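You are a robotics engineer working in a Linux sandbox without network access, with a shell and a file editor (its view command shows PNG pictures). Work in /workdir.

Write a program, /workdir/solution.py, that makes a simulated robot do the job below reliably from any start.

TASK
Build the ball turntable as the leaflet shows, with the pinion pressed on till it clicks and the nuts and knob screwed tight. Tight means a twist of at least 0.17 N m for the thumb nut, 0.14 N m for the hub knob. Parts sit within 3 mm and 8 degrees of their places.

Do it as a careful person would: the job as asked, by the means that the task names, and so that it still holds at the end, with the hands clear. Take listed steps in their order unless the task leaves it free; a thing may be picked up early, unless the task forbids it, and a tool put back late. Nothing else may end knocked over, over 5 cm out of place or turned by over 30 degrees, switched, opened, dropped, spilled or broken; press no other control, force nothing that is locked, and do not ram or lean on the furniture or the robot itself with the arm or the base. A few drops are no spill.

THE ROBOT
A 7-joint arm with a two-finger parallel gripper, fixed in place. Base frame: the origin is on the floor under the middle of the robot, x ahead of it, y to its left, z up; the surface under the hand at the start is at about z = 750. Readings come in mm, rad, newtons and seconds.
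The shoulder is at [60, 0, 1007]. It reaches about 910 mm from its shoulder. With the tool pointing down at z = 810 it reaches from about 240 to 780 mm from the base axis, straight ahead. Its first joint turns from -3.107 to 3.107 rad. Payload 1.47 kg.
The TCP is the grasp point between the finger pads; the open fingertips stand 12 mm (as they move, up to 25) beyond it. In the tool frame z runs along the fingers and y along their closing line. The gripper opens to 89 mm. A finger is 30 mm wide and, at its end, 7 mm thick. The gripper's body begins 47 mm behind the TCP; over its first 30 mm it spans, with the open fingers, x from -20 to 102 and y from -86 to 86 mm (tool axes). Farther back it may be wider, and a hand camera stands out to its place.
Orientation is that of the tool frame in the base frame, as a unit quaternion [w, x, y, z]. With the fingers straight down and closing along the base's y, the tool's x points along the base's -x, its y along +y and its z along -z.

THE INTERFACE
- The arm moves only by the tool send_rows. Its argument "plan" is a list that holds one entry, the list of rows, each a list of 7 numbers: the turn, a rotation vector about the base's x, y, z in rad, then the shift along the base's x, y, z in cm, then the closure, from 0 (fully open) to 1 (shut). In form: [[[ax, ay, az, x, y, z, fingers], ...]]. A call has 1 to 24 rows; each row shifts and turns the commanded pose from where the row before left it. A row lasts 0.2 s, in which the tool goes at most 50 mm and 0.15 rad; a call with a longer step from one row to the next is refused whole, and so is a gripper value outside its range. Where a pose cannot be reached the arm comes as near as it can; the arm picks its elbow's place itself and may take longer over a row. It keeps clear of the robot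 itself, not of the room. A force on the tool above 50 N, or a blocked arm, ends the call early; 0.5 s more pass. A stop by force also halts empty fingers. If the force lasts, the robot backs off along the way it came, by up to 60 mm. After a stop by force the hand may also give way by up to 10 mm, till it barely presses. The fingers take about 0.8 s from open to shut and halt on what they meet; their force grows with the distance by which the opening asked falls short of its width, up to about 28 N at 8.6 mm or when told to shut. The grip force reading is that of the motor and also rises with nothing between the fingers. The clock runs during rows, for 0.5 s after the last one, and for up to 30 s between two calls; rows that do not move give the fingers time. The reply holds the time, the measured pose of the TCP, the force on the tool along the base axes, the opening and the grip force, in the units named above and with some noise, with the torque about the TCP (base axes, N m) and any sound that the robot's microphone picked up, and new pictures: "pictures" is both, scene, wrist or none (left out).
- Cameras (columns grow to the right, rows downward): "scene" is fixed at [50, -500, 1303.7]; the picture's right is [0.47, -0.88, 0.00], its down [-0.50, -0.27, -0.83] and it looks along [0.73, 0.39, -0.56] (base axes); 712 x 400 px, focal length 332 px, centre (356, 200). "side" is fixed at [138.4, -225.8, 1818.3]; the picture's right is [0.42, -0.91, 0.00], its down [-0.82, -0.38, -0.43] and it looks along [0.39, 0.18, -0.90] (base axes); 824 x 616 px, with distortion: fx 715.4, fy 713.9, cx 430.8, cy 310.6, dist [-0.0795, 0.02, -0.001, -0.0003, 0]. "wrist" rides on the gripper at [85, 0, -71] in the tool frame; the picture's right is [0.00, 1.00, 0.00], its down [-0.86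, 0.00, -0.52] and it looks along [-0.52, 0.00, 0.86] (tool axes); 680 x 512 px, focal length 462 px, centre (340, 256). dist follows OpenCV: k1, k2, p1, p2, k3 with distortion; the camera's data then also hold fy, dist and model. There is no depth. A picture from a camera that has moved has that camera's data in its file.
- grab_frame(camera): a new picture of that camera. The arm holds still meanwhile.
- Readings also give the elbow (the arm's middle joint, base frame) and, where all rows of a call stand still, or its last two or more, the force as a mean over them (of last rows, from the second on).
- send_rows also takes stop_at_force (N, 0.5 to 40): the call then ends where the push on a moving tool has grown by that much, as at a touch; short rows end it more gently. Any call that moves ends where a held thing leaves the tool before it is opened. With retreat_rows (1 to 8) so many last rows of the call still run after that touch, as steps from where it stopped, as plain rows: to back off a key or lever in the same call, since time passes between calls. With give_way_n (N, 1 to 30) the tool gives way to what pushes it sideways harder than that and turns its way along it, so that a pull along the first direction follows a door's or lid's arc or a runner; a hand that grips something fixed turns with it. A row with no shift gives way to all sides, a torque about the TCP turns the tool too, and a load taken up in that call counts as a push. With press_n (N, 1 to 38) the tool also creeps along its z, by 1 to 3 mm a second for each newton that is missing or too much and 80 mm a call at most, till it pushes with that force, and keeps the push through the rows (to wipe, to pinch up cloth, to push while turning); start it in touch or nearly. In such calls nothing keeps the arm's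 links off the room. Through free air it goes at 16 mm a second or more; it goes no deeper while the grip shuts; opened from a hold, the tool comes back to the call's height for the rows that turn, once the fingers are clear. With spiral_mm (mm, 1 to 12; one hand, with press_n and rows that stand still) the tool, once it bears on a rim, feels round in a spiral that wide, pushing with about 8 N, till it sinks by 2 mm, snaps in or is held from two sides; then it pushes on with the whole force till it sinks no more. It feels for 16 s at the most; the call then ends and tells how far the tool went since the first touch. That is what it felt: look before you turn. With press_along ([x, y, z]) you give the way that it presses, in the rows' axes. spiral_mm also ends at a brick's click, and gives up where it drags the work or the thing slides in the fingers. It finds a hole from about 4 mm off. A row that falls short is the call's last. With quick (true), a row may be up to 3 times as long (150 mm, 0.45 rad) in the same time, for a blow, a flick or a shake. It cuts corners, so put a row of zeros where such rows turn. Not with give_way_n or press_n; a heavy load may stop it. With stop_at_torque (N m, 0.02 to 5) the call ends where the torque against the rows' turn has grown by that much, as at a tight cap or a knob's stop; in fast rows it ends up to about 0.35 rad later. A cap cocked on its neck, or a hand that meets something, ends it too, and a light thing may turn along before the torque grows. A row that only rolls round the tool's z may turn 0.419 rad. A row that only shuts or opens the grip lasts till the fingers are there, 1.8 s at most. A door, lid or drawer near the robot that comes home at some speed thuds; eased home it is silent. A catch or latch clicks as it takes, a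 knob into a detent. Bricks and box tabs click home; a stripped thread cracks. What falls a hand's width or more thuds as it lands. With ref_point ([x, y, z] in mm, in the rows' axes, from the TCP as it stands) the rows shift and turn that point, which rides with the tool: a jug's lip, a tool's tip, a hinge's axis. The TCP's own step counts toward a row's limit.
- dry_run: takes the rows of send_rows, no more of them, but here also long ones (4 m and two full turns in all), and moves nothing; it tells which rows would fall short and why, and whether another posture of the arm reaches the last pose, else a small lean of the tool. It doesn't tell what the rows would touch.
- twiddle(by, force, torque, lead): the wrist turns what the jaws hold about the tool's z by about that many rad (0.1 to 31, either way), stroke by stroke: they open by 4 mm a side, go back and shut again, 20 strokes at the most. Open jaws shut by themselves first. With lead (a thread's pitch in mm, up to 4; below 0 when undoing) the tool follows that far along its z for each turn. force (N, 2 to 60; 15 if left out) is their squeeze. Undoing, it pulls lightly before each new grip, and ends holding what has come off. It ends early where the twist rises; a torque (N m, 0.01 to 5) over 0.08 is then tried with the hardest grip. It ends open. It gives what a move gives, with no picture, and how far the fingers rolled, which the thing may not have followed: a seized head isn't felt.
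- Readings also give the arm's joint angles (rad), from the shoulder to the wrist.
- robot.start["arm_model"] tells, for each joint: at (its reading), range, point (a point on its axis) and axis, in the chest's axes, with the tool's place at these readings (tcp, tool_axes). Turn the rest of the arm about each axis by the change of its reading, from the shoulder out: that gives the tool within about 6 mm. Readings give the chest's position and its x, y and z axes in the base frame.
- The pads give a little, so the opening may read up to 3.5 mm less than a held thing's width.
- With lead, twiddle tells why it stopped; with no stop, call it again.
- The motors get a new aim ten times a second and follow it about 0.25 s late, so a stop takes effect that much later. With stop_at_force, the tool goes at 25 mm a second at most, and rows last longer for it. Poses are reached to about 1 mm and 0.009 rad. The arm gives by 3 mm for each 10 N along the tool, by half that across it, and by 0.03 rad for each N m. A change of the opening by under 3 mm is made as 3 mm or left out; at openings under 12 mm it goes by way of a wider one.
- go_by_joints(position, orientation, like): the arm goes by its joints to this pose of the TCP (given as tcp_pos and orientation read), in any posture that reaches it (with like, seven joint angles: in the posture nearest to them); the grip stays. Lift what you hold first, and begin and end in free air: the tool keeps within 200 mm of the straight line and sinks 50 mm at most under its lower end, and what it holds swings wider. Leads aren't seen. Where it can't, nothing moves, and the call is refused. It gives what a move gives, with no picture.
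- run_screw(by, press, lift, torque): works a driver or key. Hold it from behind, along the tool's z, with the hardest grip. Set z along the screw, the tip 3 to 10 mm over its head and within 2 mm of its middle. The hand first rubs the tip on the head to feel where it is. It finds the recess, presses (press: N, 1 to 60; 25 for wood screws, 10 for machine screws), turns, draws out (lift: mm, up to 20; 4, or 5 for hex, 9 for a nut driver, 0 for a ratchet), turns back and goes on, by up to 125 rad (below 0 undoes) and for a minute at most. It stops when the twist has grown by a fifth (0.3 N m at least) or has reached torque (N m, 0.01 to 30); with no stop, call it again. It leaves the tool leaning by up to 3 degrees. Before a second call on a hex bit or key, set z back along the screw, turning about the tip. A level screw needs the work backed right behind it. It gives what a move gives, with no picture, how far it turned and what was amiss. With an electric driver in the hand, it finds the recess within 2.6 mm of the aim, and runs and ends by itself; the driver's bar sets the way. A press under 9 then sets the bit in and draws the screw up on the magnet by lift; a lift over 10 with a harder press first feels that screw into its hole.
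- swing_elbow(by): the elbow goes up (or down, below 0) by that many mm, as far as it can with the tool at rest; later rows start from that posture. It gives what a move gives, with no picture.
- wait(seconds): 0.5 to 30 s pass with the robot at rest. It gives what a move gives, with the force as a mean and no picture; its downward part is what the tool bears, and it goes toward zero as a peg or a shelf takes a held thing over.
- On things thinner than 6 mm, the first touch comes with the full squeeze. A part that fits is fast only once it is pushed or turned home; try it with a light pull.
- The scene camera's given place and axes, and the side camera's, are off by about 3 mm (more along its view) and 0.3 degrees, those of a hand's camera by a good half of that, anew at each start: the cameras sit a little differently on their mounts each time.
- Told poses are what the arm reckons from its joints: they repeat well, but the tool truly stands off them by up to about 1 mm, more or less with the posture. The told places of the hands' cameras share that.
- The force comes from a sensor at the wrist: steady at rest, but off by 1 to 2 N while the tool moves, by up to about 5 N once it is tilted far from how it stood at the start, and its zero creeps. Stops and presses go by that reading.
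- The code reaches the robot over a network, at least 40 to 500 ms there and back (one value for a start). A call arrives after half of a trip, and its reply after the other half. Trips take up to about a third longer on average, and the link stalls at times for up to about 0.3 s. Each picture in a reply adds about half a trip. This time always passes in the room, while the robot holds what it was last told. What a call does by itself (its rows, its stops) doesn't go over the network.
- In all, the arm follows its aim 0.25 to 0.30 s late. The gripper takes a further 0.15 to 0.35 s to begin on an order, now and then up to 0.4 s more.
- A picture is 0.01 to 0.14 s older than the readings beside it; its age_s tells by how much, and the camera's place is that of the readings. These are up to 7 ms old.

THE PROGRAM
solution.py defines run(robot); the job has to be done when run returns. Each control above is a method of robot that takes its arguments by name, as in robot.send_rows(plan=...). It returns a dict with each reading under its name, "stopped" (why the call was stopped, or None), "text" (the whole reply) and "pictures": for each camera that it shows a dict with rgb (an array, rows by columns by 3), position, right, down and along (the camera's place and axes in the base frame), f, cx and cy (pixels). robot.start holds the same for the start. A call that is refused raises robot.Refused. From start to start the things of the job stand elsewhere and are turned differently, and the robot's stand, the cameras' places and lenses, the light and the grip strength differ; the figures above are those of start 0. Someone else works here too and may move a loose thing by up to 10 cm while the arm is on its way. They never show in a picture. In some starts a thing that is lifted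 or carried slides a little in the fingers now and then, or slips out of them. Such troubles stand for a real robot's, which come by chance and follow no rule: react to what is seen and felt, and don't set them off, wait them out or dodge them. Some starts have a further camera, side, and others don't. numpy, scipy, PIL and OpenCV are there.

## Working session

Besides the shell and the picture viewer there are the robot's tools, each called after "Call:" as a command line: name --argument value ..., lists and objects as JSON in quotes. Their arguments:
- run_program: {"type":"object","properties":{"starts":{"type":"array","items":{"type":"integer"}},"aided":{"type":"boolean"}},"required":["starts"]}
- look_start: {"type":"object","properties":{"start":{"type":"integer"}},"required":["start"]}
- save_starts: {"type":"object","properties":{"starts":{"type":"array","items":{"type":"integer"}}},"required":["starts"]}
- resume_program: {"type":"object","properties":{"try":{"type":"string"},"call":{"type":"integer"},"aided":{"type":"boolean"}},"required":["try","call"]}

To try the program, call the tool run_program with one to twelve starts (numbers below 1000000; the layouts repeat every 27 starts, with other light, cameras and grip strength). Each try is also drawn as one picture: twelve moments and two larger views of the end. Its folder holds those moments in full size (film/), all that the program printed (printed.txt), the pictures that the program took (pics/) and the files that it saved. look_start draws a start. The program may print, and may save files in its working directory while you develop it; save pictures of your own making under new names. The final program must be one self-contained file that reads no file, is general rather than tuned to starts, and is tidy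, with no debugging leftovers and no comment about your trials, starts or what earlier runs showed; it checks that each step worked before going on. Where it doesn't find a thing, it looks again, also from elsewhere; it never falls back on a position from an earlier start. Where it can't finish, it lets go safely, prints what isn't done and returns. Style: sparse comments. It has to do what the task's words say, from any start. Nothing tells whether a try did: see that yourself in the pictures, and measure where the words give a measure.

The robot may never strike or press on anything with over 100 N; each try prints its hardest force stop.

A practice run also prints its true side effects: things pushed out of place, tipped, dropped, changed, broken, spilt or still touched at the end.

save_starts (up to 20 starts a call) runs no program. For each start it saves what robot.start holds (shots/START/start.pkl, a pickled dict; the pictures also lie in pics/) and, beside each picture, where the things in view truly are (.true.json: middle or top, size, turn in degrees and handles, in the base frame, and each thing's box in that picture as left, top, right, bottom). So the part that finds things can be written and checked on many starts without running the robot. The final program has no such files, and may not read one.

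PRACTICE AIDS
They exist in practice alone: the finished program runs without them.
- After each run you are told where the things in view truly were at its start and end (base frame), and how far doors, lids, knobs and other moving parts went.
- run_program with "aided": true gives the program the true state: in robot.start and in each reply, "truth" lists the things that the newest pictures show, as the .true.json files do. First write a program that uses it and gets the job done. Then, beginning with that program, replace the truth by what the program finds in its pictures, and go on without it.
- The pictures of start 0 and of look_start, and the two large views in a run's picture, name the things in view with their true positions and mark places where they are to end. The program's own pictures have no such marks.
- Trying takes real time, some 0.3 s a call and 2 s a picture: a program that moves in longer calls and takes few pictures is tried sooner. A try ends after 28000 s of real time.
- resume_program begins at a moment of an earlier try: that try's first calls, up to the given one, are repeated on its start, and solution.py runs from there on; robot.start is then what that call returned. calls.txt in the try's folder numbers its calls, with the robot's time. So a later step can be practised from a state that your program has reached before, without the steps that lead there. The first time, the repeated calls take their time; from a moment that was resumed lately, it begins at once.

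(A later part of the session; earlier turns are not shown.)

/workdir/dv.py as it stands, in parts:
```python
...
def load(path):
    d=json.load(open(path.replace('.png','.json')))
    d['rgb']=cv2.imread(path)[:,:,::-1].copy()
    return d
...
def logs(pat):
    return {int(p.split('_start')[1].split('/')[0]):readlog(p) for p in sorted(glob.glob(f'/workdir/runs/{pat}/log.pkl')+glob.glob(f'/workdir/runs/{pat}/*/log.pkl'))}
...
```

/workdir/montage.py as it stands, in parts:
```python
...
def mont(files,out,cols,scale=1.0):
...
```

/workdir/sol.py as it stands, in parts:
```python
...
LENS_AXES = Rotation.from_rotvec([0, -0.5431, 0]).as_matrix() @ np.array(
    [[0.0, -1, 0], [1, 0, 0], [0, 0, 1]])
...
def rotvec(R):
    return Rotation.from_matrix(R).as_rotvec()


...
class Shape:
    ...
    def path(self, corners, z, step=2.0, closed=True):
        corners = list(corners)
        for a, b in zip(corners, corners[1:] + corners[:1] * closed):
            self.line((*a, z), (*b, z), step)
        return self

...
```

```bash
cd /workdir && cat src/d_view.py src/e_fit.py src/f_arm.py
```

```text
# --------------------------------------------------------------------- vision

def sample(image, uv):
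    flat = np.ascontiguousarray(uv, np.float32).reshape(-1, 2)
    count = len(flat)
    grid = np.vstack([flat, np.zeros((1024 - count % 1024, 2), np.float32)]).reshape(-1, 1024, 2)
    out = cv2.remap(image, grid, None, cv2.INTER_LINEAR, borderMode=cv2.BORDER_REPLICATE)
    return out.reshape(grid.shape[0] * 1024, -1)[:count].reshape(uv.shape[:-1] + image.shape[2:])


def fingertip(gap):
    """How far the fingertips stand beyond the TCP."""
    return np.sqrt(55.0 ** 2 - (gap / 2 - 9) ** 2) - 29.5


class View:
    """A wrist picture together with the poses of camera and tool."""

    def __init__(self, reply, lens):
        picture = reply["pictures"]["wrist"]
        self.f, self.centre = picture["f"], vec(picture["cx"], picture["cy"]) - 0.5
        u, _, v = np.linalg.svd(np.array([picture[k] for k in ("right", "down", "along")]).T)
        self.tool = Pose(reply["tcp_pos"], u @ v @ LENS_AXES.T)
        self.gap = reply["finger_gap"]
        self.rgb = cv2.GaussianBlur(picture["rgb"].astype(np.float32), (0, 0), 0.7)
        self.size = vec(*self.rgb.shape[1::-1])
        gx, gy = (cv2.Sobel(self.rgb, -1, *d, ksize=3) / 8 for d in ((1, 0), (0, 1)))
        self.tensor = np.dstack([(a * b).sum(axis=2) for a, b in ((gx, gx), (gx, gy), (gy, gy))])
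        self.calibrate(lens)

    def calibrate(self, lens):
        self.camera = self.tool @ lens
        self.eye = self.camera.p
        self.free = np.ones(self.rgb.shape[:2], np.uint8)
        tip = fingertip(self.gap)
        for side in (-1, 1):
            corners = [(x * wide, side * (self.gap / 2 + y), tip - back) for x in (-1, 1)
                       for back, wide, thick in ((-0.3, 15, 8), (37, 15, 14), (55, 17, 34))
                       for y in (-0.3, thick)]
            hull = cv2.convexHull(np.int32(self.project(self.tool(corners)).round()))
            cv2.fillConvexPoly(self.free, hull, 0)

    def project(self, points):
        q = (points - self.camera.p) @ self.camera.R
        return self.centre + self.f * q[..., :2] / np.maximum(q[..., 2:], 1e-3)

    def on_plane(self, uv, z):
        uv = np.asarray(uv, float)
        ray = np.concatenate([(uv - self.centre) / self.f, np.ones_like(uv[..., :1])], -1)
        ray = ray @ self.camera.R.T
        return self.eye + ray * ((z - self.eye[2]) / ray[..., 2:])

    def shows(self, uv, border=4):
        inside = np.all((uv > border) & (uv < self.size - border), axis=-1)
        return inside & (sample(self.free, uv) > 0)

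    def normals(self, points, tangents):
        along = unit(self.project(points + 0.1 * tangents) - self.project(points))
        return np.c_[-along[:, 1], along[:, 0]]

    def visible(self, shape, pose, others=()):
        """The edge points of the shape (own frame) that nothing hides."""
        eye = pose.inv()(self.eye)
        points, tangents = shape.seen_from(eye)
        keep = self.shows(self.project(pose(points))) & ~shape.hides(points, eye, -0.25)
        for other, where in others:
            back = where.inv()
            keep[keep] = ~other.hides(back(pose(points[keep])), back(self.eye), 0.4)
        return points[keep], tangents[keep]

    def find_edges(self, uv, normals, reach):
        """Offset (pixels, along the normals) and strength of the best edge near each point."""
        s = np.arange(-np.ceil(reach) - 1.5, np.ceil(reach) + 1.6, 0.5)
        along = np.c_[normals[:, 1], -normals[:, 0]]
        line = uv[:, None] + s[:, None] * normals[:, None]
        profile = sum(sample(self.rgb, line + k * along[:, None]) for k in (-1, 0, 1)) / 3
        slope, s = norm(profile[:, 2:] - profile[:, :-2]), s[1:-1]
        peak = (slope[:, 1:-1] >= slope[:, :-2]) & (slope[:, 1:-1] > slope[:, 2:])
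        merit = peak * np.sqrt(slope[:, 1:-1]) * np.exp(-0.5 * (s[1:-1] / (0.7 * reach)) ** 2)
        k, row = merit.argmax(axis=1) + 1, np.arange(len(uv))
        a, b, c = slope[row, k - 1], slope[row, k], slope[row, k + 1]
        offset = s[k] + 0.25 * np.clip((a - c) / np.minimum(a - 2 * b + c, -1e-6), -1, 1)
        return offset, b * peak[row, k - 1]


class Fit:
    def __init__(self, pose, support, count):
        self.pose, self.support, self.count = pose, support, count


def scan(shape, pose, view, shifts, turns=(0.0,), others=()):
    """The pose among the given shifts and turns whose edges match the picture best."""
    best = (-1.0, pose)
    for angle in turns:
        trial = Pose(pose.p, pose.R @ about_z(angle))
        points, tangents = view.visible(shape, trial, others)
        if len(points) < 12:
            continue
        thin = slice(None, None, 1 + len(points) // 160)
        points, tangents = trial(points[thin]), tangents[thin] @ trial.R.T
        nx, ny = view.normals(points, tangents).T
        uv = view.project(points + shifts[:, None])
        xx, xy, yy = np.moveaxis(sample(view.tensor, uv), -1, 0)
        across = np.sqrt(np.maximum(xx * nx * nx + 2 * xy * nx * ny + yy * ny * ny, 0))
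        along = np.sqrt(np.maximum(xx + yy - across ** 2, 0))
        score = (np.maximum(across - along, 0) / (across + along + 8)).mean(axis=1)
        if score.max() > best[0]:
            best = (score.max(), Pose(trial.p + shifts[score.argmax()], trial.R))
    return best[1], best[0]


def grid(radius, step, axes=((1, 0, 0), (0, 1, 0))):
    ticks = np.arange(-(radius // step), radius // step + 1) * step
    cells = np.stack(np.meshgrid(ticks, ticks), -1).reshape(-1, 2)
    return cells[norm(cells) <= radius + 1e-6] @ np.array(axes, float)


def fit(shape, pose, views, sigma, others=(), in_hand=False, prior=None,
        reaches=(4, 3, 2, 1.5, 1.5)):
    """Least-squares pose from edges; sigma tells how far it may stray from the prior."""
    prior = prior or pose
    stiffness = 2.0 / np.square(sigma)
    for reach in reaches:
        stray = np.r_[pose.p - prior.p, rotvec(pose.R @ prior.R.T)]
        H, g, hits, count = np.diag(stiffness), -stiffness * stray, 0, 0
        for view in views:
            frame = view.tool if in_hand else Pose()
            where = frame @ pose
            points, tangents = view.visible(shape, where, others)
            if not len(points):
                continue
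            uv = view.project(where(points))
            normals = view.normals(where(points), tangents @ where.R.T)
            offset, strength = view.find_edges(uv, normals, reach)
            J = np.array([((view.project((frame @ pose.nudged(d))(points)) - uv) * normals).sum(1)
                          for d in 1e-3 * np.eye(6)]).T / 1e-3
            weight = np.clip((strength - 2) / 12, 0, 1) / (1 + (offset / max(0.5, reach / 3)) ** 2)
            H, g = H + J.T @ (J * weight[:, None]), g + J.T @ (weight * offset)
            hits, count = hits + np.sum((strength > 4) & (abs(offset) < 0.9)), count + len(points)
        pose = pose.nudged(np.linalg.solve(H, g))
    return Fit(pose, hits / max(count, 1), count)


# ------------------------------------------------------------------------ arm

def hand(p, yaw, lean=(0, 0, 0)):
    """Tool pose: fingers down, turned by yaw, then leant by a rotation vector."""
    return Pose(p, turn(lean) @ about_z(yaw) @ DOWN)


def yaw_and_lean(pose):
    axis = np.cross(UP, -pose.R[:, 2])
    lean = unit(axis) * np.arctan2(norm(axis), -pose.R[2, 2])
    return Pose(R=turn(-lean) @ pose.R @ DOWN).yaw, lean


def wrist_angle(pose):
    """About the reading of the last joint in the upright posture."""
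    return wrap(np.arctan2(pose.p[1], pose.p[0]) - PI - yaw_and_lean(pose)[0])


class Arm:
    OPEN = 88.9

    def __init__(self, robot):
        self.robot = robot
        self.closure = 0.0
        self.take(robot.start, True)

    def take(self, reply, resync=False):
        self.reply = reply
        w, x, y, z = reply["orientation"]
        self.pose = Pose(reply["tcp_pos"], Rotation.from_quat([x, y, z, w]).as_matrix())
        self.gap = reply["finger_gap"]
        self.force = vec(*reply["ft_force"])
        self.stopped = reply["stopped"]
        if resync or self.stopped:
            self.aim = self.pose
        return reply

    def send(self, rows, **options):
        while len(rows) > 24:
            self.send(rows[:24], **{k: v for k, v in options.items() if k != "pictures"})
            rows = rows[24:] if not self.stopped else []
        if not rows:
            return self.reply
        plan = [[[float(v) for v in row] for row in rows]]
        return self.take(self.robot.send_rows(plan=plan, **options))

    def still(self, count=1):
        return [[0, 0, 0, 0, 0, 0, self.closure]] * count

    def rows_to(self, goal, step):
        """Rows from the aim to the goal, the way round that the wrist allows."""
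        start = self.aim
        (yaw0, lean0), (yaw1, lean1) = yaw_and_lean(start), yaw_and_lean(goal)
        swing = np.arctan2(goal.p[1], goal.p[0]) - np.arctan2(start.p[1], start.p[0])
        spin = wrap(yaw1 - yaw0)
        if abs(spin) > 0.5:
            spin = swing - (wrist_angle(goal) - wrist_angle(start))
        count = int(np.ceil(max(norm(goal.p - start.p) / step,
                                (abs(spin) + norm(lean1 - lean0)) / 0.145, 1)))
        rows = []
        for t in np.arange(1, count + 1) / count:
            pose = hand(start.p + t * (goal.p - start.p), yaw0 + t * spin,
                        lean0 + t * (lean1 - lean0))
            rows.append([*rotvec(pose.R @ self.aim.R.T), *(pose.p - self.aim.p) / 10, self.closure])
            self.aim = pose
        return rows

    def move(self, *goals, step=48.0, rest=0, **options):
        rows = [row for goal in goals for row in self.rows_to(goal, step)]
        return self.send(rows + self.still(rest), **options)

    def by_joints(self, goal):
        x, y, z, w = Rotation.from_matrix(goal.R).as_quat()
        like = [np.arctan2(goal.p[1], goal.p[0]), 0.2, 0, 1.7, 0, 1.3, wrist_angle(goal)]
        self.take(self.robot.go_by_joints(
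            position=goal.p.tolist(), orientation=[float(v) for v in (w, x, y, z)],
            like=[float(v) for v in like]))
        self.aim = self.pose if self.stopped else goal
```

```bash
cd /workdir && cat solution.py dv.py devrun.py montage.py dims.py calib_dev.py
```

```text
import sys,time; sys.path.insert(0,'/workdir')
from sol import *
from devrun import Rec
def camera_at(eye,target,yaw=-PI/2):
    base=hand([0,0,0],yaw); d0=base.R@LENS_AXES[:,2]; d=unit(vec(*target)-vec(*eye))
    ax=np.cross(d0,d); R=turn(unit(ax)*np.arctan2(norm(ax),d0@d))@base.R
    return Pose(vec(*eye)-R@vec(85,0,-71),R)
def run(robot):
    t0=time.time()
    robot=Rec(robot); a=Arm(robot); truth=robot.start['truth']
    def shot(tag,*goals):
        robot.tag=tag; a.move(*goals,rest=2,pictures='wrist')
        e=norm(a.pose.p-goals[-1].p)
        if e>1 or a.stopped: print(tag,e,a.stopped,a.reply['joint angles'])
    ys=(420,210,0,-210,-400)
    poses=[camera_at((520,.65*y+60,1180),(550,y,750)) for y in ys]
    a.by_joints(poses[0])
    for p in poses: shot('survey',p); print(p.p.round(),a.reply['joint angles'])
    br=[t for t in truth if t['name']=='bridge plate'][0]['centre']
    o=vec(br[0]+42,br[1]-169,0)
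    shot('base',hand(o+(0,-10,960),-PI/2))
    shot('base',hand(o+(0,-10,900),-PI))
    shot('base',hand(o+(0,-40,900),-1.5*PI))
    shot('base',hand(o+(-20,-10,900),-1.25*PI))
    shot('base',hand(o+(0,20,890),-.75*PI))
    shot('base',hand(o+(0,30,890),-.5*PI))
    def visit(name,c,top):
        up=hand([*a.aim.p[:2],930],-PI/2)
        d=norm(a.aim.p[:2]-vec(*c[:2])); near=abs(c[1]-o[1]+47)<160 or abs(a.aim.p[1]-o[1]+47)<160 or (c[1]-o[1])*(a.aim.p[1]-o[1])<0
        g=hand([c[0],c[1],max(top+45,850 if abs(c[1]-o[1]+47)<160 else 0)],-PI/2)
        shot(name,*([up,hand([*c[:2],930],-PI/2)] if near else [hand([*c[:2],870],-PI/2)]),g)
    seen=set()
    for t in sorted(truth,key=lambda t:-t['centre'][1]):
        if t['name'] in seen and t['name'] not in('spacer tube','ball stand'): continue
        if t['centre'][0]>725: continue
        seen.add(t['name']); visit(t['name'],t['centre'],t['foot_top_z'][1])
    shot('finger',hand([*a.aim.p[:2],930],-PI/2),hand([330,0,880],-PI/2))
    for g in (40,24,12):
        a.closure=1-g/88.9; a.send(a.still(),pictures='wrist')
    robot.save(); print('real',t0,time.time()-t0)
import cv2,json,numpy as np
from montage import mont
def load(path):
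    d=json.load(open(path.replace('.png','.json')))
    d['rgb']=cv2.imread(path)[:,:,::-1].copy()
    return d
def Rc(d):
    M=np.array([d['right'],d['down'],d['along']],float); u,_,v=np.linalg.svd(M); return u@v
def proj(d,P):
    q=(np.asarray(P,float)-d['position'])@Rc(d).T
    return np.stack([d['cx']+d['f']*q[...,0]/q[...,2],d['cy']+d['f']*q[...,1]/q[...,2]],-1)
def ray(d,uv):
    r=np.array([(uv[0]-d['cx'])/d['f'],(uv[1]-d['cy'])/d['f'],1])@Rc(d); return r/np.linalg.norm(r)
def onz(d,uv,z):
    r=ray(d,uv); p=np.array(d['position']); return p+r*(z-p[2])/r[2]
def tri(obs):
    A=np.zeros((3,3));b=np.zeros(3)
    for d,uv in obs:
        r=ray(d,uv);M=np.eye(3)-np.outer(r,r);A+=M;b+=M@np.array(d['position'])
    P=np.linalg.solve(A,b)
    return P.round(2),[np.round(proj(d,P)-uv,1).tolist() for d,uv in obs]
def rect(d,c,z,half,res,grid=10):
    n=int(2*half/res); g=(np.arange(n)-(n-1)/2)*res
    Y,X=np.meshgrid(c[1]+g,c[0]+g)
    uv=proj(d,np.stack([X,Y,np.full_like(X,z)],-1)).astype(np.float32)
    im=cv2.remap(d['rgb'][:,:,::-1],uv[...,0],uv[...,1],cv2.INTER_CUBIC)
    if grid:
        for k in np.arange(-(half//grid)*grid,half,grid):
            i=int(round(k/res+(n-1)/2))
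            if 0<=i<n:
                im[i,::6]=(255,0,255); im[::6,i]=(255,0,255)
    return im
def crop(d,uv,h,s):
    im=cv2.getRectSubPix(d['rgb'][:,:,::-1].copy(),(2*h+1,2*h+1),(float(uv[0]),float(uv[1])))
    return cv2.resize(im,None,fx=s,fy=s,interpolation=cv2.INTER_CUBIC)
import sol
def rep(path,gap=88.8):
    d=load(path); d={k:(np.array(v) if isinstance(v,list) else v) for k,v in d.items()}
    return d
def given_mount(start):
    import pickle
    d=pickle.load(open(f'/workdir/shots/{start}/start.pkl','rb'))
    w=d['pictures']['wrist']; R=Rc(w).T@sol.LENS_AXES.T
    return (w['position']-np.array(d['tcp_pos']))@R
def view(path,mount,lens=None,gap=88.8):
    d=rep(path); R=Rc(d).T@sol.LENS_AXES.T
    v=sol.View({'pictures':{'wrist':d},'tcp_pos':d['position']-R@mount,'finger_gap':gap},lens or sol.Pose(mount,sol.LENS_AXES))
    v.raw=d['rgb']; return v
def overlay(v,items,s=2,box=None,others=()):
    im=cv2.resize(np.clip(getattr(v,'raw',v.rgb),0,255).astype(np.uint8)[:,:,::-1],None,fx=s,fy=s,interpolation=cv2.INTER_CUBIC)
    alluv=[]
    for sh,po in items:
        P,T=v.visible(sh,po,others); uv=v.project(po(P)); alluv.append(uv)
        for u in uv:
            cv2.circle(im,(int((u[0]+.5)*s*16-8),int((u[1]+.5)*s*16-8)),12,(255,0,255),-1,cv2.LINE_AA,4)
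    if box is not None:
        uv=np.vstack(alluv)
        if len(uv)==0: return im[:10,:10]
        lo=np.maximum((uv.min(0)-box)*s,0).astype(int); hi=((uv.max(0)+box)*s).astype(int)
        im=im[lo[1]:hi[1],lo[0]:hi[0]]
    return im
from devrun import readlog
import glob
def logs(pat):
    return {int(p.split('_start')[1].split('/')[0]):readlog(p) for p in sorted(glob.glob(f'/workdir/runs/{pat}/log.pkl')+glob.glob(f'/workdir/runs/{pat}/*/log.pkl'))}
def mkview(d,lens=None):
    v=sol.View(d,lens or sol.Pose([85,0,-71],sol.LENS_AXES)); v.raw=d['pictures']['wrist']['rgb']; v.d=d; return v
def ortho(v,z,x0,x1,y0,y1,res):
    X,Y=np.meshgrid(np.arange(x0,x1,res),np.arange(y0,y1,res),indexing='ij')
    uv=v.project(np.stack([X,Y,X*0+z],-1)); return sol.sample(v.rgb,uv),v.shows(uv)
import pickle, cv2, numpy as np
class Rec:
    """Wraps the robot, keeps every reply with a wrist picture (without the pixels)."""
    def __init__(s,robot):
        s.r=robot; s.start=robot.start; s.Refused=robot.Refused; s.log=[]; s.tag=None; s.n=0
    def __getattr__(s,name):
        f=getattr(s.r,name)
        def g(**k):
            rep=f(**k); s.n+=1
            if rep.get('pictures') and 'wrist' in rep['pictures']:
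                d={a:b for a,b in rep.items() if a!='pictures'}
                w=dict(rep['pictures']['wrist']); w['png']=cv2.imencode('.png',w.pop('rgb')[:,:,::-1])[1]
                d['pictures']={'wrist':w}; d['tag']=s.tag; d['n']=s.n
                s.log.append(d)
            return rep
        return g
    def save(s):
        pickle.dump(s.log,open('log.pkl','wb'))
def readlog(path):
    L=pickle.load(open(path,'rb'))
    for d in L:
        w=d['pictures']['wrist']; w['rgb']=cv2.imdecode(w.pop('png'),1)[:,:,::-1].copy()
    return L
import cv2,sys,numpy as np,os
def mont(files,out,cols,scale=1.0):
    ims=[]
    for f in files:
        im=cv2.imread(f) if isinstance(f,str) else f
        if im is None: continue
        im=cv2.resize(im,None,fx=scale,fy=scale,interpolation=cv2.INTER_AREA if scale<1 else cv2.INTER_CUBIC)
        if isinstance(f,str): cv2.putText(im,f[-32:],(5,15),0,0.45,(0,0,255),1)
        ims.append(im)
    h=max(i.shape[0] for i in ims);w=max(i.shape[1] for i in ims)
    rows=(len(ims)+cols-1)//cols
    M=np.zeros((rows*h,cols*w,3),np.uint8)
    for k,i in enumerate(ims):
        M[(k//cols)*h:(k//cols)*h+i.shape[0],(k%cols)*w:(k%cols)*w+i.shape[1]]=i
    cv2.imwrite(out,M)
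if __name__=='__main__':
    mont(sys.argv[4:],sys.argv[1],int(sys.argv[2]),float(sys.argv[3]))
from dv import *
from sol import *
import pickle,json,sys
np.set_printoptions(suppress=True,linewidth=200)
def G(D): return type('g',(),D)
def motor(D):
    g=G(D); s=Shape(); a,b=g.w,g.w-g.c
    s.path([(a,-b),(a,b),(b,a),(-b,a),(-a,b),(-a,-b),(-b,-a),(b,-a)],g.h)
    for x in (-1,1):
        for y in (-1,1): s.ring(g.rh,g.h,(x*g.p,y*g.p))
    s.ring(g.rb,g.hb).cone(10.5,20,23.5,outline=False).cone(2.5,23,37,outline=False).box((-20,-20,0),(20,20,20))
    s.path([(g.cw,23.5),(g.cw,g.cl),(-g.cw,g.cl),(-g.cw,23.5)],g.ch,closed=False)
    return s
def pinion(D):
    g=G(D); return Shape().gear(14,g.tip,g.root,0,g.h).ring(g.rh,g.h)
def dgear(D):
    g=G(D); return Shape().gear(32,g.tip,g.root,0,g.t).ring(g.rh,g.h).cone(12,5,17.5,outline=False)
def bgear(D):
    g=G(D); return Shape().gear(48,g.tip,g.root,0,g.t).ring(g.rh,g.h).ring(g.r,g.h).cone(g.r,7,36.5)
def bearing(D):
    g=G(D); return Shape().ring(g.r,g.h).ring(g.r1,g.h).ring(g.r2,g.h).ring(g.rh,g.h).cone(g.r,0,6.8)
def tube(D):
    g=G(D); return Shape().ring(g.r,g.h).ring(g.rh,g.h).cone(g.r,0,45.5)
def bridge(D):
    g=G(D); s=Shape()
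    for k in (-1,1): s.line((-47,k*g.w,g.h),(47,k*g.w,g.h)).line((k*g.l,-6,g.h),(k*g.l,6,g.h))
    for k in (-1,0,1): s.ring(g.rh,g.h,(k*g.p,0))
    return s
def nut(D):
    g=G(D); return Shape().ring(g.r,g.h).ring(g.rh,g.h).ring(g.r,0).cone(g.r,0,g.h-.2)
def knob(D):
    g=G(D); return Shape().ring(g.r,g.h).ring(g.r,0).cone(g.r,0,g.h-.2)
def platter(D):
    g=G(D); s=Shape().ring(g.R,g.t).ring(g.r,g.h).ring(g.rh,g.h).ring(g.r,g.t).cone(g.r,5.5,19.5)
    for k in range(3):
        at=g.p*vec(np.cos(k*2*PI/3),np.sin(k*2*PI/3)); s.ring(g.rb,g.hb,at).ring(g.rb,g.t,at).cone(g.rb,g.t,g.hb,at=at,outline=False)
    return s
def stand(D):
    g=G(D); return Shape().ring(g.r1,g.h).ring(g.rh,g.h).ring(g.r0,0).cone(g.r0,0,g.h,g.r1)
def ball(D):
    s=Shape(); s.ball=D['r']; return s
K={'pancake stepper':(motor,dict(w=21.1,c=4,h=22,rh=1.5,p=15.5,rb=11,hb=24,cw=8,cl=28,ch=10),2*PI),
'pinion':(pinion,dict(tip=12,root=8.7,h=12.1,rh=2.6),2*PI/14),
'double gear':(dgear,dict(tip=25.5,root=22.2,t=6,h=18,rh=3.2),2*PI/32),
'big gear':(bgear,dict(tip=37.5,root=34.2,t=6,h=37,rh=4.3,r=10.05),2*PI/48),
'ball bearing':(bearing,dict(r=11.05,r1=9.3,r2=6.05,rh=4.05,h=7),0),
'spacer tube':(tube,dict(r=6.05,rh=3.3,h=46),0),
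'bridge plate':(bridge,dict(w=12,l=53,h=5,rh=3.3,p=42),PI),
'thumb nut':(nut,dict(r=12.5,h=13,rh=3),0),
'knob':(knob,dict(r=13.5,h=14),0),
'round platter':(platter,dict(R=66,t=5,r=12.05,h=20,rh=4.3,p=47,rb=15.05,hb=9),2*PI/3),
'ball stand':(stand,dict(r1=15.05,r0=18.5,h=30,rh=9.05),0),
'practice ball':(ball,dict(r=20.05),0)}
L=logs('007_start*'); lens=pickle.load(open('lens.pkl','rb'))
VV={s:[mkview(d,lens[s]) for d in L[s]] for s in (0,2,5,12,17,20,21,26)}
VV[0]+=[view(f'runs/004_start0/pics/{n:03d}_wrist.png',given_mount(0),lens[0]) for n in (21,23,28,30,32,35,37,40,42,44)]
def insts(name):
    out=[]
    for s,V in VV.items():
        T=json.load(open(f'shots/{s}/pics/000_side.true.json'))['things']
        if s==0: T+=[dict(name='pinion',centre=[465,203,0],foot_top_z=[756],tilt=0,yaw=0),dict(name='knob',centre=[682,-80,0],foot_top_z=[756],tilt=0,yaw=0)]
        for t in T:
            if t['name']!=name or (t['tilt'] and name!='practice ball'): continue
            if (s,name) in((0,'ball stand'),(17,'double gear')): continue
            po=upright([*t['centre'][:2],t['foot_top_z'][0]],0)
            vs=[v for v in V if norm(v.eye-po.p)<270 and v.shows(v.project(po.p+(0,0,10)),30)]
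            if vs: out.append((s,po,vs))
    return out
def solve(name,fixed=()):
    f,D,per=K[name]; D=dict(D); I=insts(name); sh=f(D); poses=[]
    for s,po,vs in I:
        v=min(vs,key=lambda v:norm(v.eye-po.p))
        turns=np.arange(0,per,min(per/6,.06)) if per else (0,)
        poses.append(scan(sh,po,v,grid(5,.7),turns)[0])
    free=[k for k in D if k not in fixed]; nf=len(free)
    for reach in (4,4,3,3,2,2,2,1.5,1.5,1.5):
        sh=f(D); shs=[f({**D,k:D[k]+.0003}) for k in free]
        n=nf+4*len(I); H=np.eye(n)*.3; g=np.zeros(n); med=[]
        for i,(s,p0,vs) in enumerate(I):
            po=poses[i]; j=nf+4*i; H[j+2,j+2]+=1/.15**2; g[j+2]-=(po.p[2]-p0.p[2])/.15**2
            for v in vs:
                eye=po.inv()(v.eye); P,T=sh.seen_from(eye); keep=v.shows(v.project(po(P)))&~sh.hides(P,eye,-.25)
                if keep.sum()<10: continue
                uv=v.project(po(P[keep])); nn=v.normals(po(P[keep]),T[keep]@po.R.T); off,gr=v.find_edges(uv,nn,reach)
                J=[]
                for q in shs:
                    Q=q.seen_from(eye)[0]; J.append(((v.project(po(Q[keep]))-uv)*nn).sum(1)/.0003 if len(Q)==len(P) else off*0)
                for a in (0,1,2,5): J.append(((v.project(po.nudged(np.eye(6)[a]*.001)(P[keep]))-uv)*nn).sum(1)/.001)
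                J=np.array(J).T; w=np.clip((gr-2)/12,0,1)/(1+(off/max(.5,reach/3))**2); idx=np.r_[0:nf,j:j+4]
                H[np.ix_(idx,idx)]+=J.T@(J*w[:,None]); g[idx]+=J.T@(w*off); med.append(np.median(abs(off)))
        x=np.linalg.solve(H,g)
        for k,d in zip(free,x): D[k]+=d
        for i in range(len(I)): d=x[nf+4*i:nf+4*i+4]; poses[i]=poses[i].nudged(vec(*d[:3],0,0,d[3]*(per>0)))
    E=np.array([p.p-i[1].p for p,i in zip(poses,I)])
    print(name,len(I),{k:round(float(v),2) for k,v in D.items()},'med',np.mean(med).round(2),'err',E.mean(0).round(2),E.std(0).round(2))
    v=min(I[0][2],key=lambda v:norm(v.eye-poses[0].p)); im=overlay(v,[(f(D),poses[0])],3,8)
    return cv2.resize(im,None,fx=380/max(im.shape),fy=380/max(im.shape),interpolation=cv2.INTER_AREA)
if __name__=='__main__':
    mont([solve(n) for n in K],'pics/m1.png',4)
from dv import *
from sol import *
from scipy.optimize import least_squares
import pickle
D0=dict(px=58,py0=-103,py1=89,cx=24.8,cy0=10.2,cy1=60,wall=2.8,ch=7,gapx=10,sx=42.5,rs=2.9,zs=57.5,ri=3,zi=53,rsi=6,zsi=25,my=-47.3,rm=4,zm=99,rsm=8.5,zsm=28)
def base(D):
    g=type('g',(),D); s=Shape()
    def ln(a,b,n): s.line(a,b,norm(vec(*a)-vec(*b))/(n+.5))
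    for x in (-1,1):
        ln((x*g.px,g.py0+5,0),(x*g.px,g.py1-5,0),40)
        ln((x*g.cx,g.cy0,g.ch),(x*g.cx,g.cy1,g.ch),20)
        ln((x*(g.cx-g.wall),g.cy0+4,g.ch),(x*(g.cx-g.wall),g.cy1-4,g.ch),20)
        ln((x*g.cx,g.cy1,g.ch),(x*g.gapx,g.cy1,g.ch),6)
        ln((x*(g.cx-4),g.cy1-g.wall,g.ch),(x*g.gapx,g.cy1-g.wall,g.ch),5)
        ln((x*g.gapx,g.cy1-.5,g.ch),(x*g.gapx,g.cy1-g.wall+.5,g.ch),2)
        s.cone(g.rs,0,50,at=(x*g.sx,0))
    for y in (g.py0,g.py1): ln((-g.px+5,y,0),(g.px-5,y,0),25)
    ln((-g.cx,g.cy0,g.ch),(g.cx,g.cy0,g.ch),20); ln((-g.cx+4,g.cy0+g.wall,g.ch),(g.cx-4,g.cy0+g.wall,g.ch),20)
    def rg(r,z,at):
        a=np.linspace(0,2*PI,30,endpoint=False);c,n=np.cos(a),np.sin(a)
        s.edges(np.c_[at[0]+r*c,at[1]+r*n,z+0*a],np.c_[-n,c,0*a])
    rg(g.rsi,g.zsi,(0,0)); rg(g.rsm,g.zsm,(0,g.my))
    s.cone(g.rsi,0,24.7);s.cone(g.ri,25,52);s.cone(g.rsm,0,27.7,at=(0,g.my));s.cone(g.rm,28,90,at=(0,g.my))
    return s
def run(sets,free,D,iters=(8,6,4,3,2,2,1.5),pose0=None):
    # sets: list of (start, [paths])
    ns=len(sets); views=[]
    for k,(st,paths) in enumerate(sets):
        m=given_mount(st)
        for p in paths: views.append((k,m,view(p,m)))
    x=np.zeros(len(free)+ns*10+3*len(views)); x[:len(free)]=[D[k] for k in free]
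    def un(x):
        d=dict(D);d.update(zip(free,x[:len(free)])); o=x[len(free):len(free)+10*ns].reshape(ns,10); e=x[len(free)+10*ns:].reshape(-1,3)
        return base(d),d,o,e
    def setv(i,o,e,mask=False):
        k,m,v=views[i]; lens=Pose(m,LENS_AXES).nudged(o[k,:6]*[1,1,1,.001,.001,.001])
        if mask: v.calibrate(lens)
        else: v.camera=v.tool@lens; v.eye=v.camera.p
        return v,upright(pose0[k]+o[k,6:9]+e[i],o[k,9]*.001)
    for reach in iters:
        sh,d,o,e=un(x); meas=[]
        for i in range(len(views)):
            v,po=setv(i,o,e,True); eye=po.inv()(v.eye)
            P,T=sh.seen_from(eye); keep=v.shows(v.project(po(P)))&~sh.hides(P,eye,-.25)
            uv=v.project(po(P[keep])); n=v.normals(po(P[keep]),T[keep]@po.R.T); off,g=v.find_edges(uv,n,reach)
            meas.append((keep,uv+off[:,None]*n,n,np.clip((g-3)/15,0,1),eye))
        def res(x):
            sh,d,o,e=un(x); r=[]
            for i,(keep,t,n,w,eye) in enumerate(meas):
                v,po=setv(i,o,e); P,_=sh.seen_from(eye)
                r.append(w*((v.project(po(P[keep]))-t)*n).sum(1))
            return np.concatenate(r+[(o[:,:6]/[1.5,1.5,1.5,3,3,3]).ravel()*.5,e.ravel()*.5/.3])
        s=least_squares(res,x,loss='soft_l1',f_scale=max(.3,reach/6),max_nfev=5); x=s.x
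        print(reach,np.median(abs(s.fun)).round(3))
    sh,d,o,e=un(x)
    print({k:round(float(v),2) for k,v in d.items()}); print(o.round(2)); print(e.round(2).tolist())
    return views,sh,[setv(i,o,e,True) for i in range(len(views))],[Pose(given_mount(s[0]),LENS_AXES).nudged(o[k,:6]*[1,1,1,.001,.001,.001]) for k,s in enumerate(sets)]
if __name__=='__main__':
    import glob
    f0=sorted(glob.glob('runs/005_start0/pics/*wrist.png')); f1=sorted(glob.glob('runs/005_start27/pics/*wrist.png'))
    sets=[(0,f0[2:4]+f0[12:18]+[f'runs/004_start0/pics/{n:03d}_wrist.png' for n in (21,23,25,40)]),(27,f1[2:4]+f1[12:18])]
    free=[k for k in D0 if k not in('zs','zi','zm')]
    views,sh,vp,lens=run(sets,free,D0,pose0=[vec(580,-14,766)]*2)
    pickle.dump({0:lens[0],27:lens[1]},open('lens.pkl','wb'))
    for l in lens: print(l.p,rotvec(l.R@LENS_AXES.T))
    mont([overlay(vp[i][0],[(sh,vp[i][1])],2,10) for i in (9,10,3,16)],'pics/m1.png',2,0.75)
```

View /workdir/start0/pics/000_side.png

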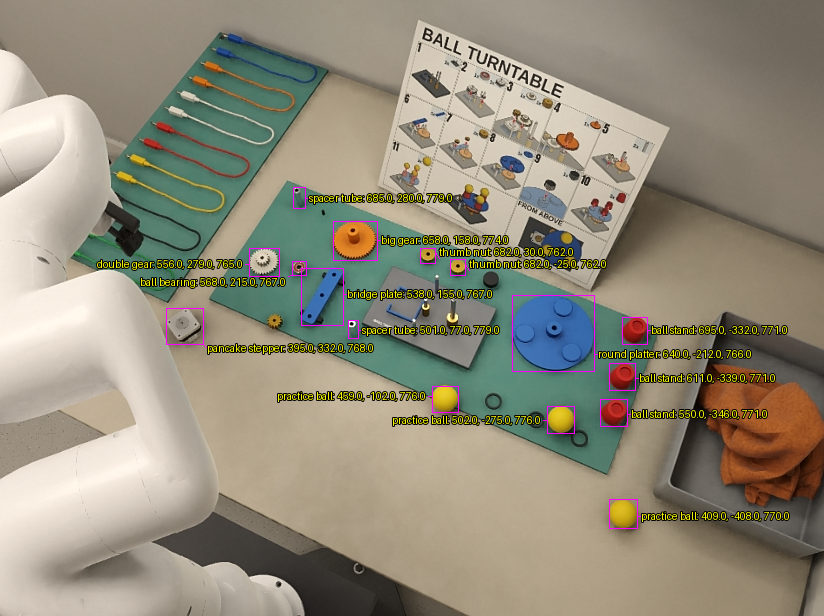

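```bash
cd /workdir && python -c "
from dv import *
L=logs('007_start0')[0]
print([(i,d['tag']) for i,d in enumerate(L)])
mont([d['pictures']['wrist']['rgb'][:,:,::-1] for d in L[:9]],'pics/m1.png',3,0.8)
import json
for t in json.load(open('shots/0/pics/000_side.true.json'))['things']: print(t)
"
```

```text
[(0, 'survey'), (1, 'survey'), (2, 'survey'), (3, 'survey'), (4, 'survey'), (5, 'base'), (6, 'base'), (7, 'base'), (8, 'base'), (9, 'base'), (10, 'base'), (11, 'pancake stepper'), (12, 'spacer tube'), (13, 'double gear'), (14, 'ball bearing'), (15, 'big gear'), (16, 'bridge plate'), (17, 'spacer tube'), (18, 'thumb nut'), (19, 'practice ball'), (20, 'round platter'), (21, 'ball stand'), (22, 'ball stand'), (23, 'ball stand'), (24, 'finger'), (25, 'finger'), (26, 'finger'), (27, 'finger')]
{'name': 'pancake stepper', 'centre': [395.0, 332.0, 768.0], 'size': [49.0, 42.0, 37.0], 'yaw': 64.0, 'tilt': 0, 'foot_top_z': [750.0, 787.0], 'box': [166, 308, 203, 344]}
{'name': 'double gear', 'centre': [556.0, 279.0, 765.0], 'size': [47.0, 47.0, 18.0], 'yaw': -17.0, 'tilt': 0, 'foot_top_z': [756.0, 774.0], 'box': [249, 248, 279, 276]}
{'name': 'ball bearing', 'centre': [568.0, 215.0, 767.0], 'size': [22.0, 22.0, 7.0], 'yaw': -90.0, 'tilt': 0, 'foot_top_z': [764.0, 771.0], 'box': [292, 261, 306, 275]}
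{'name': 'big gear', 'centre': [658.0, 158.0, 774.0], 'size': [71.0, 71.0, 37.0], 'yaw': -90.0, 'tilt': 0, 'foot_top_z': [756.0, 793.0], 'box': [333, 221, 377, 260]}
{'name': 'spacer tube', 'centre': [685.0, 280.0, 779.0], 'size': [12.0, 12.0, 46.0], 'yaw': -90.0, 'tilt': 0, 'foot_top_z': [756.0, 802.0], 'box': [293, 187, 305, 208]}
{'name': 'spacer tube', 'centre': [501.0, 77.0, 779.0], 'size': [12.0, 12.0, 46.0], 'yaw': 43.0, 'tilt': 0, 'foot_top_z': [756.0, 802.0], 'box': [348, 320, 358, 338]}
{'name': 'bridge plate', 'centre': [538.0, 155.0, 767.0], 'size': [106.0, 24.0, 5.0], 'yaw': 0.0, 'tilt': 0, 'foot_top_z': [765.0, 770.0], 'box': [301, 268, 343, 325]}
{'name': 'round platter', 'centre': [640.0, -212.0, 766.0], 'size': [132.0, 132.0, 20.0], 'yaw': -90.0, 'tilt': 0, 'foot_top_z': [756.0, 776.0], 'box': [512, 295, 594, 371]}
{'name': 'ball stand', 'centre': [695.0, -332.0, 771.0], 'size': [37.0, 37.0, 30.0], 'yaw': -90.0, 'tilt': 0, 'foot_top_z': [756.0, 786.0], 'box': [622, 317, 647, 344]}
{'name': 'practice ball', 'centre': [459.0, -102.0, 776.0], 'size': [40.0, 40.0, 40.0], 'yaw': -44.0, 'tilt': 0, 'foot_top_z': [756.0, 796.0], 'box': [432, 386, 458, 412]}
{'name': 'ball stand', 'centre': [611.0, -339.0, 771.0], 'size': [37.0, 37.0, 30.0], 'yaw': 176.0, 'tilt': 0, 'foot_top_z': [756.0, 786.0], 'box': [609, 363, 635, 390]}
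{'name': 'practice ball', 'centre': [409.0, -408.0, 770.0], 'size': [40.0, 40.0, 40.0], 'yaw': 13.0, 'tilt': 0, 'foot_top_z': [750.0, 790.0], 'box': [609, 499, 637, 528]}
{'name': 'ball stand', 'centre': [550.0, -346.0, 771.0], 'size': [37.0, 37.0, 30.0], 'yaw': -36.0, 'tilt': 0, 'foot_top_z': [756.0, 786.0], 'box': [600, 399, 627, 426]}
{'name': 'practice ball', 'centre': [502.0, -275.0, 776.0], 'size': [40.0, 40.0, 40.0], 'yaw': -154.0, 'tilt': 0, 'foot_top_z': [756.0, 796.0], 'box': [547, 406, 574, 433]}
{'name': 'thumb nut', 'centre': [682.0, 30.0, 762.0], 'size': [25.0, 25.0, 13.0], 'yaw': -90.0, 'tilt': 0, 'foot_top_z': [756.0, 769.0], 'box': [420, 248, 435, 263]}
{'name': 'thumb nut', 'centre': [682.0, -25.0, 762.0], 'size': [25.0, 25.0, 13.0], 'yaw': -90.0, 'tilt': 0, 'foot_top_z': [756.0, 769.0], 'box': [450, 259, 465, 275]}
```

View /workdir/pics/m1.png

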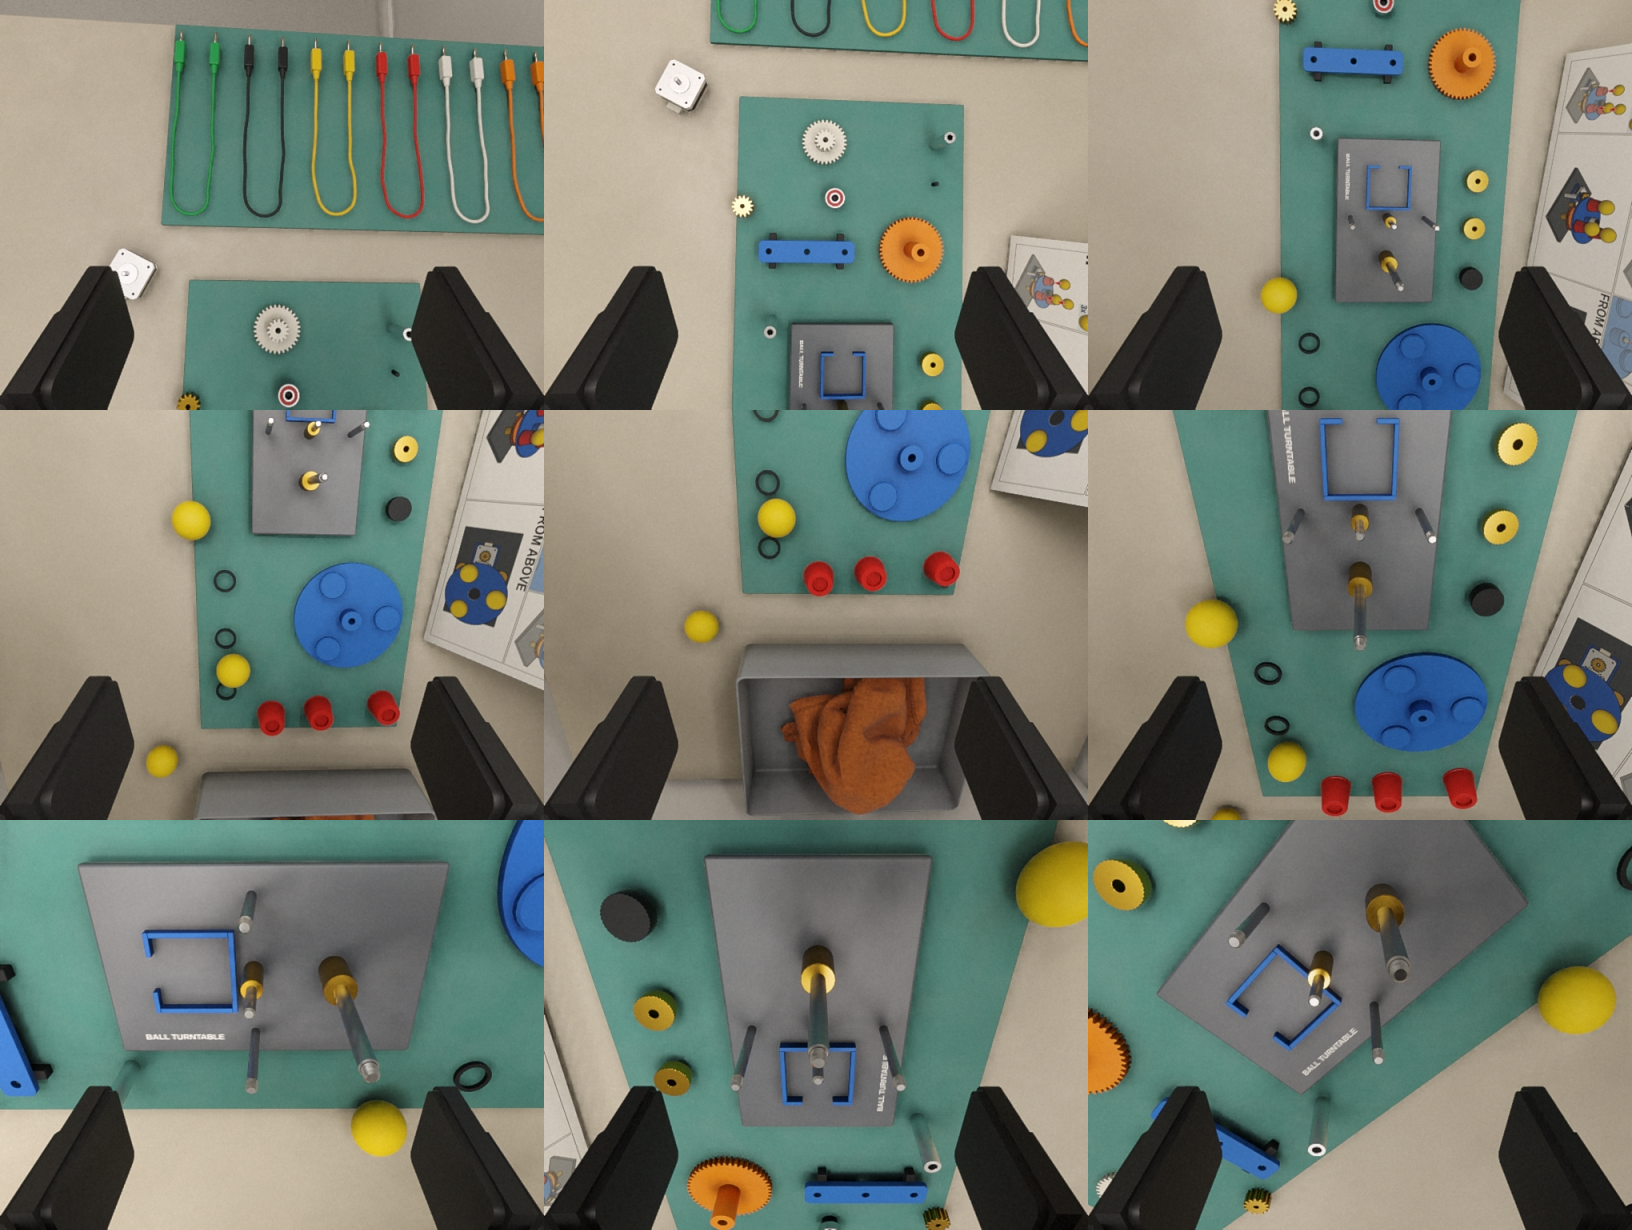

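```bash
cd /workdir && cat > /tmp/f1.py <<'E'
import sys; sys.path.insert(0,'/workdir')
from dv import *
from sol import *
import pickle
L=logs('007_start0')[0]; lens=pickle.load(open('lens.pkl','rb'))
ims=[]
for i in (24,25,26,27):
    d=L[i]; im=d['pictures']['wrist']['rgb'][:,:,::-1].astype(np.float32)
    im=(255*(im/255)**0.55).astype(np.uint8); print(d['finger_gap'])
    ims.append(im[270:,:340] if i==24 else im[270:,170:510])
mont(ims,'pics/m1.png',2,2.3)
for s,l in lens.items(): print(s,l.p.round(2),(1e3*rotvec(l.R@LENS_AXES.T)).round(1))
E
python /tmp/f1.py
```

```text
88.8
40.0
24.0
12.0
0 [ 83.76  -0.16 -72.36] [-0.9  0.7  3.4]
2 [ 84.65  -1.91 -70.26] [ 1.  -1.8 -2.4]
3 [ 85.41  -0.97 -74.07] [-1.6  0.3 -0.9]
5 [ 83.24  -0.58 -70.41] [-0.9  3.4 -0.7]
8 [ 87.63  -1.38 -72.24] [ 4.2  0.5 -3.2]
9 [ 84.64  -0.26 -70.25] [ 0.6 -1.1  0.1]
12 [ 86.02   0.46 -70.98] [ 1.4  0.  -0.6]
17 [ 85.53   0.41 -72.12] [-0.4  0.6 -0.3]
20 [ 84.07  -2.23 -71.29] [ 1.4 -1.  -2.2]
21 [ 85.58   0.6  -72.64] [-2.5 -1.5 -0. ]
24 [ 85.48   0.8  -71.71] [ 0.8 -0.7  2.2]
26 [ 85.43   0.31 -72.51] [-1.5  1.8 -0.3]
```

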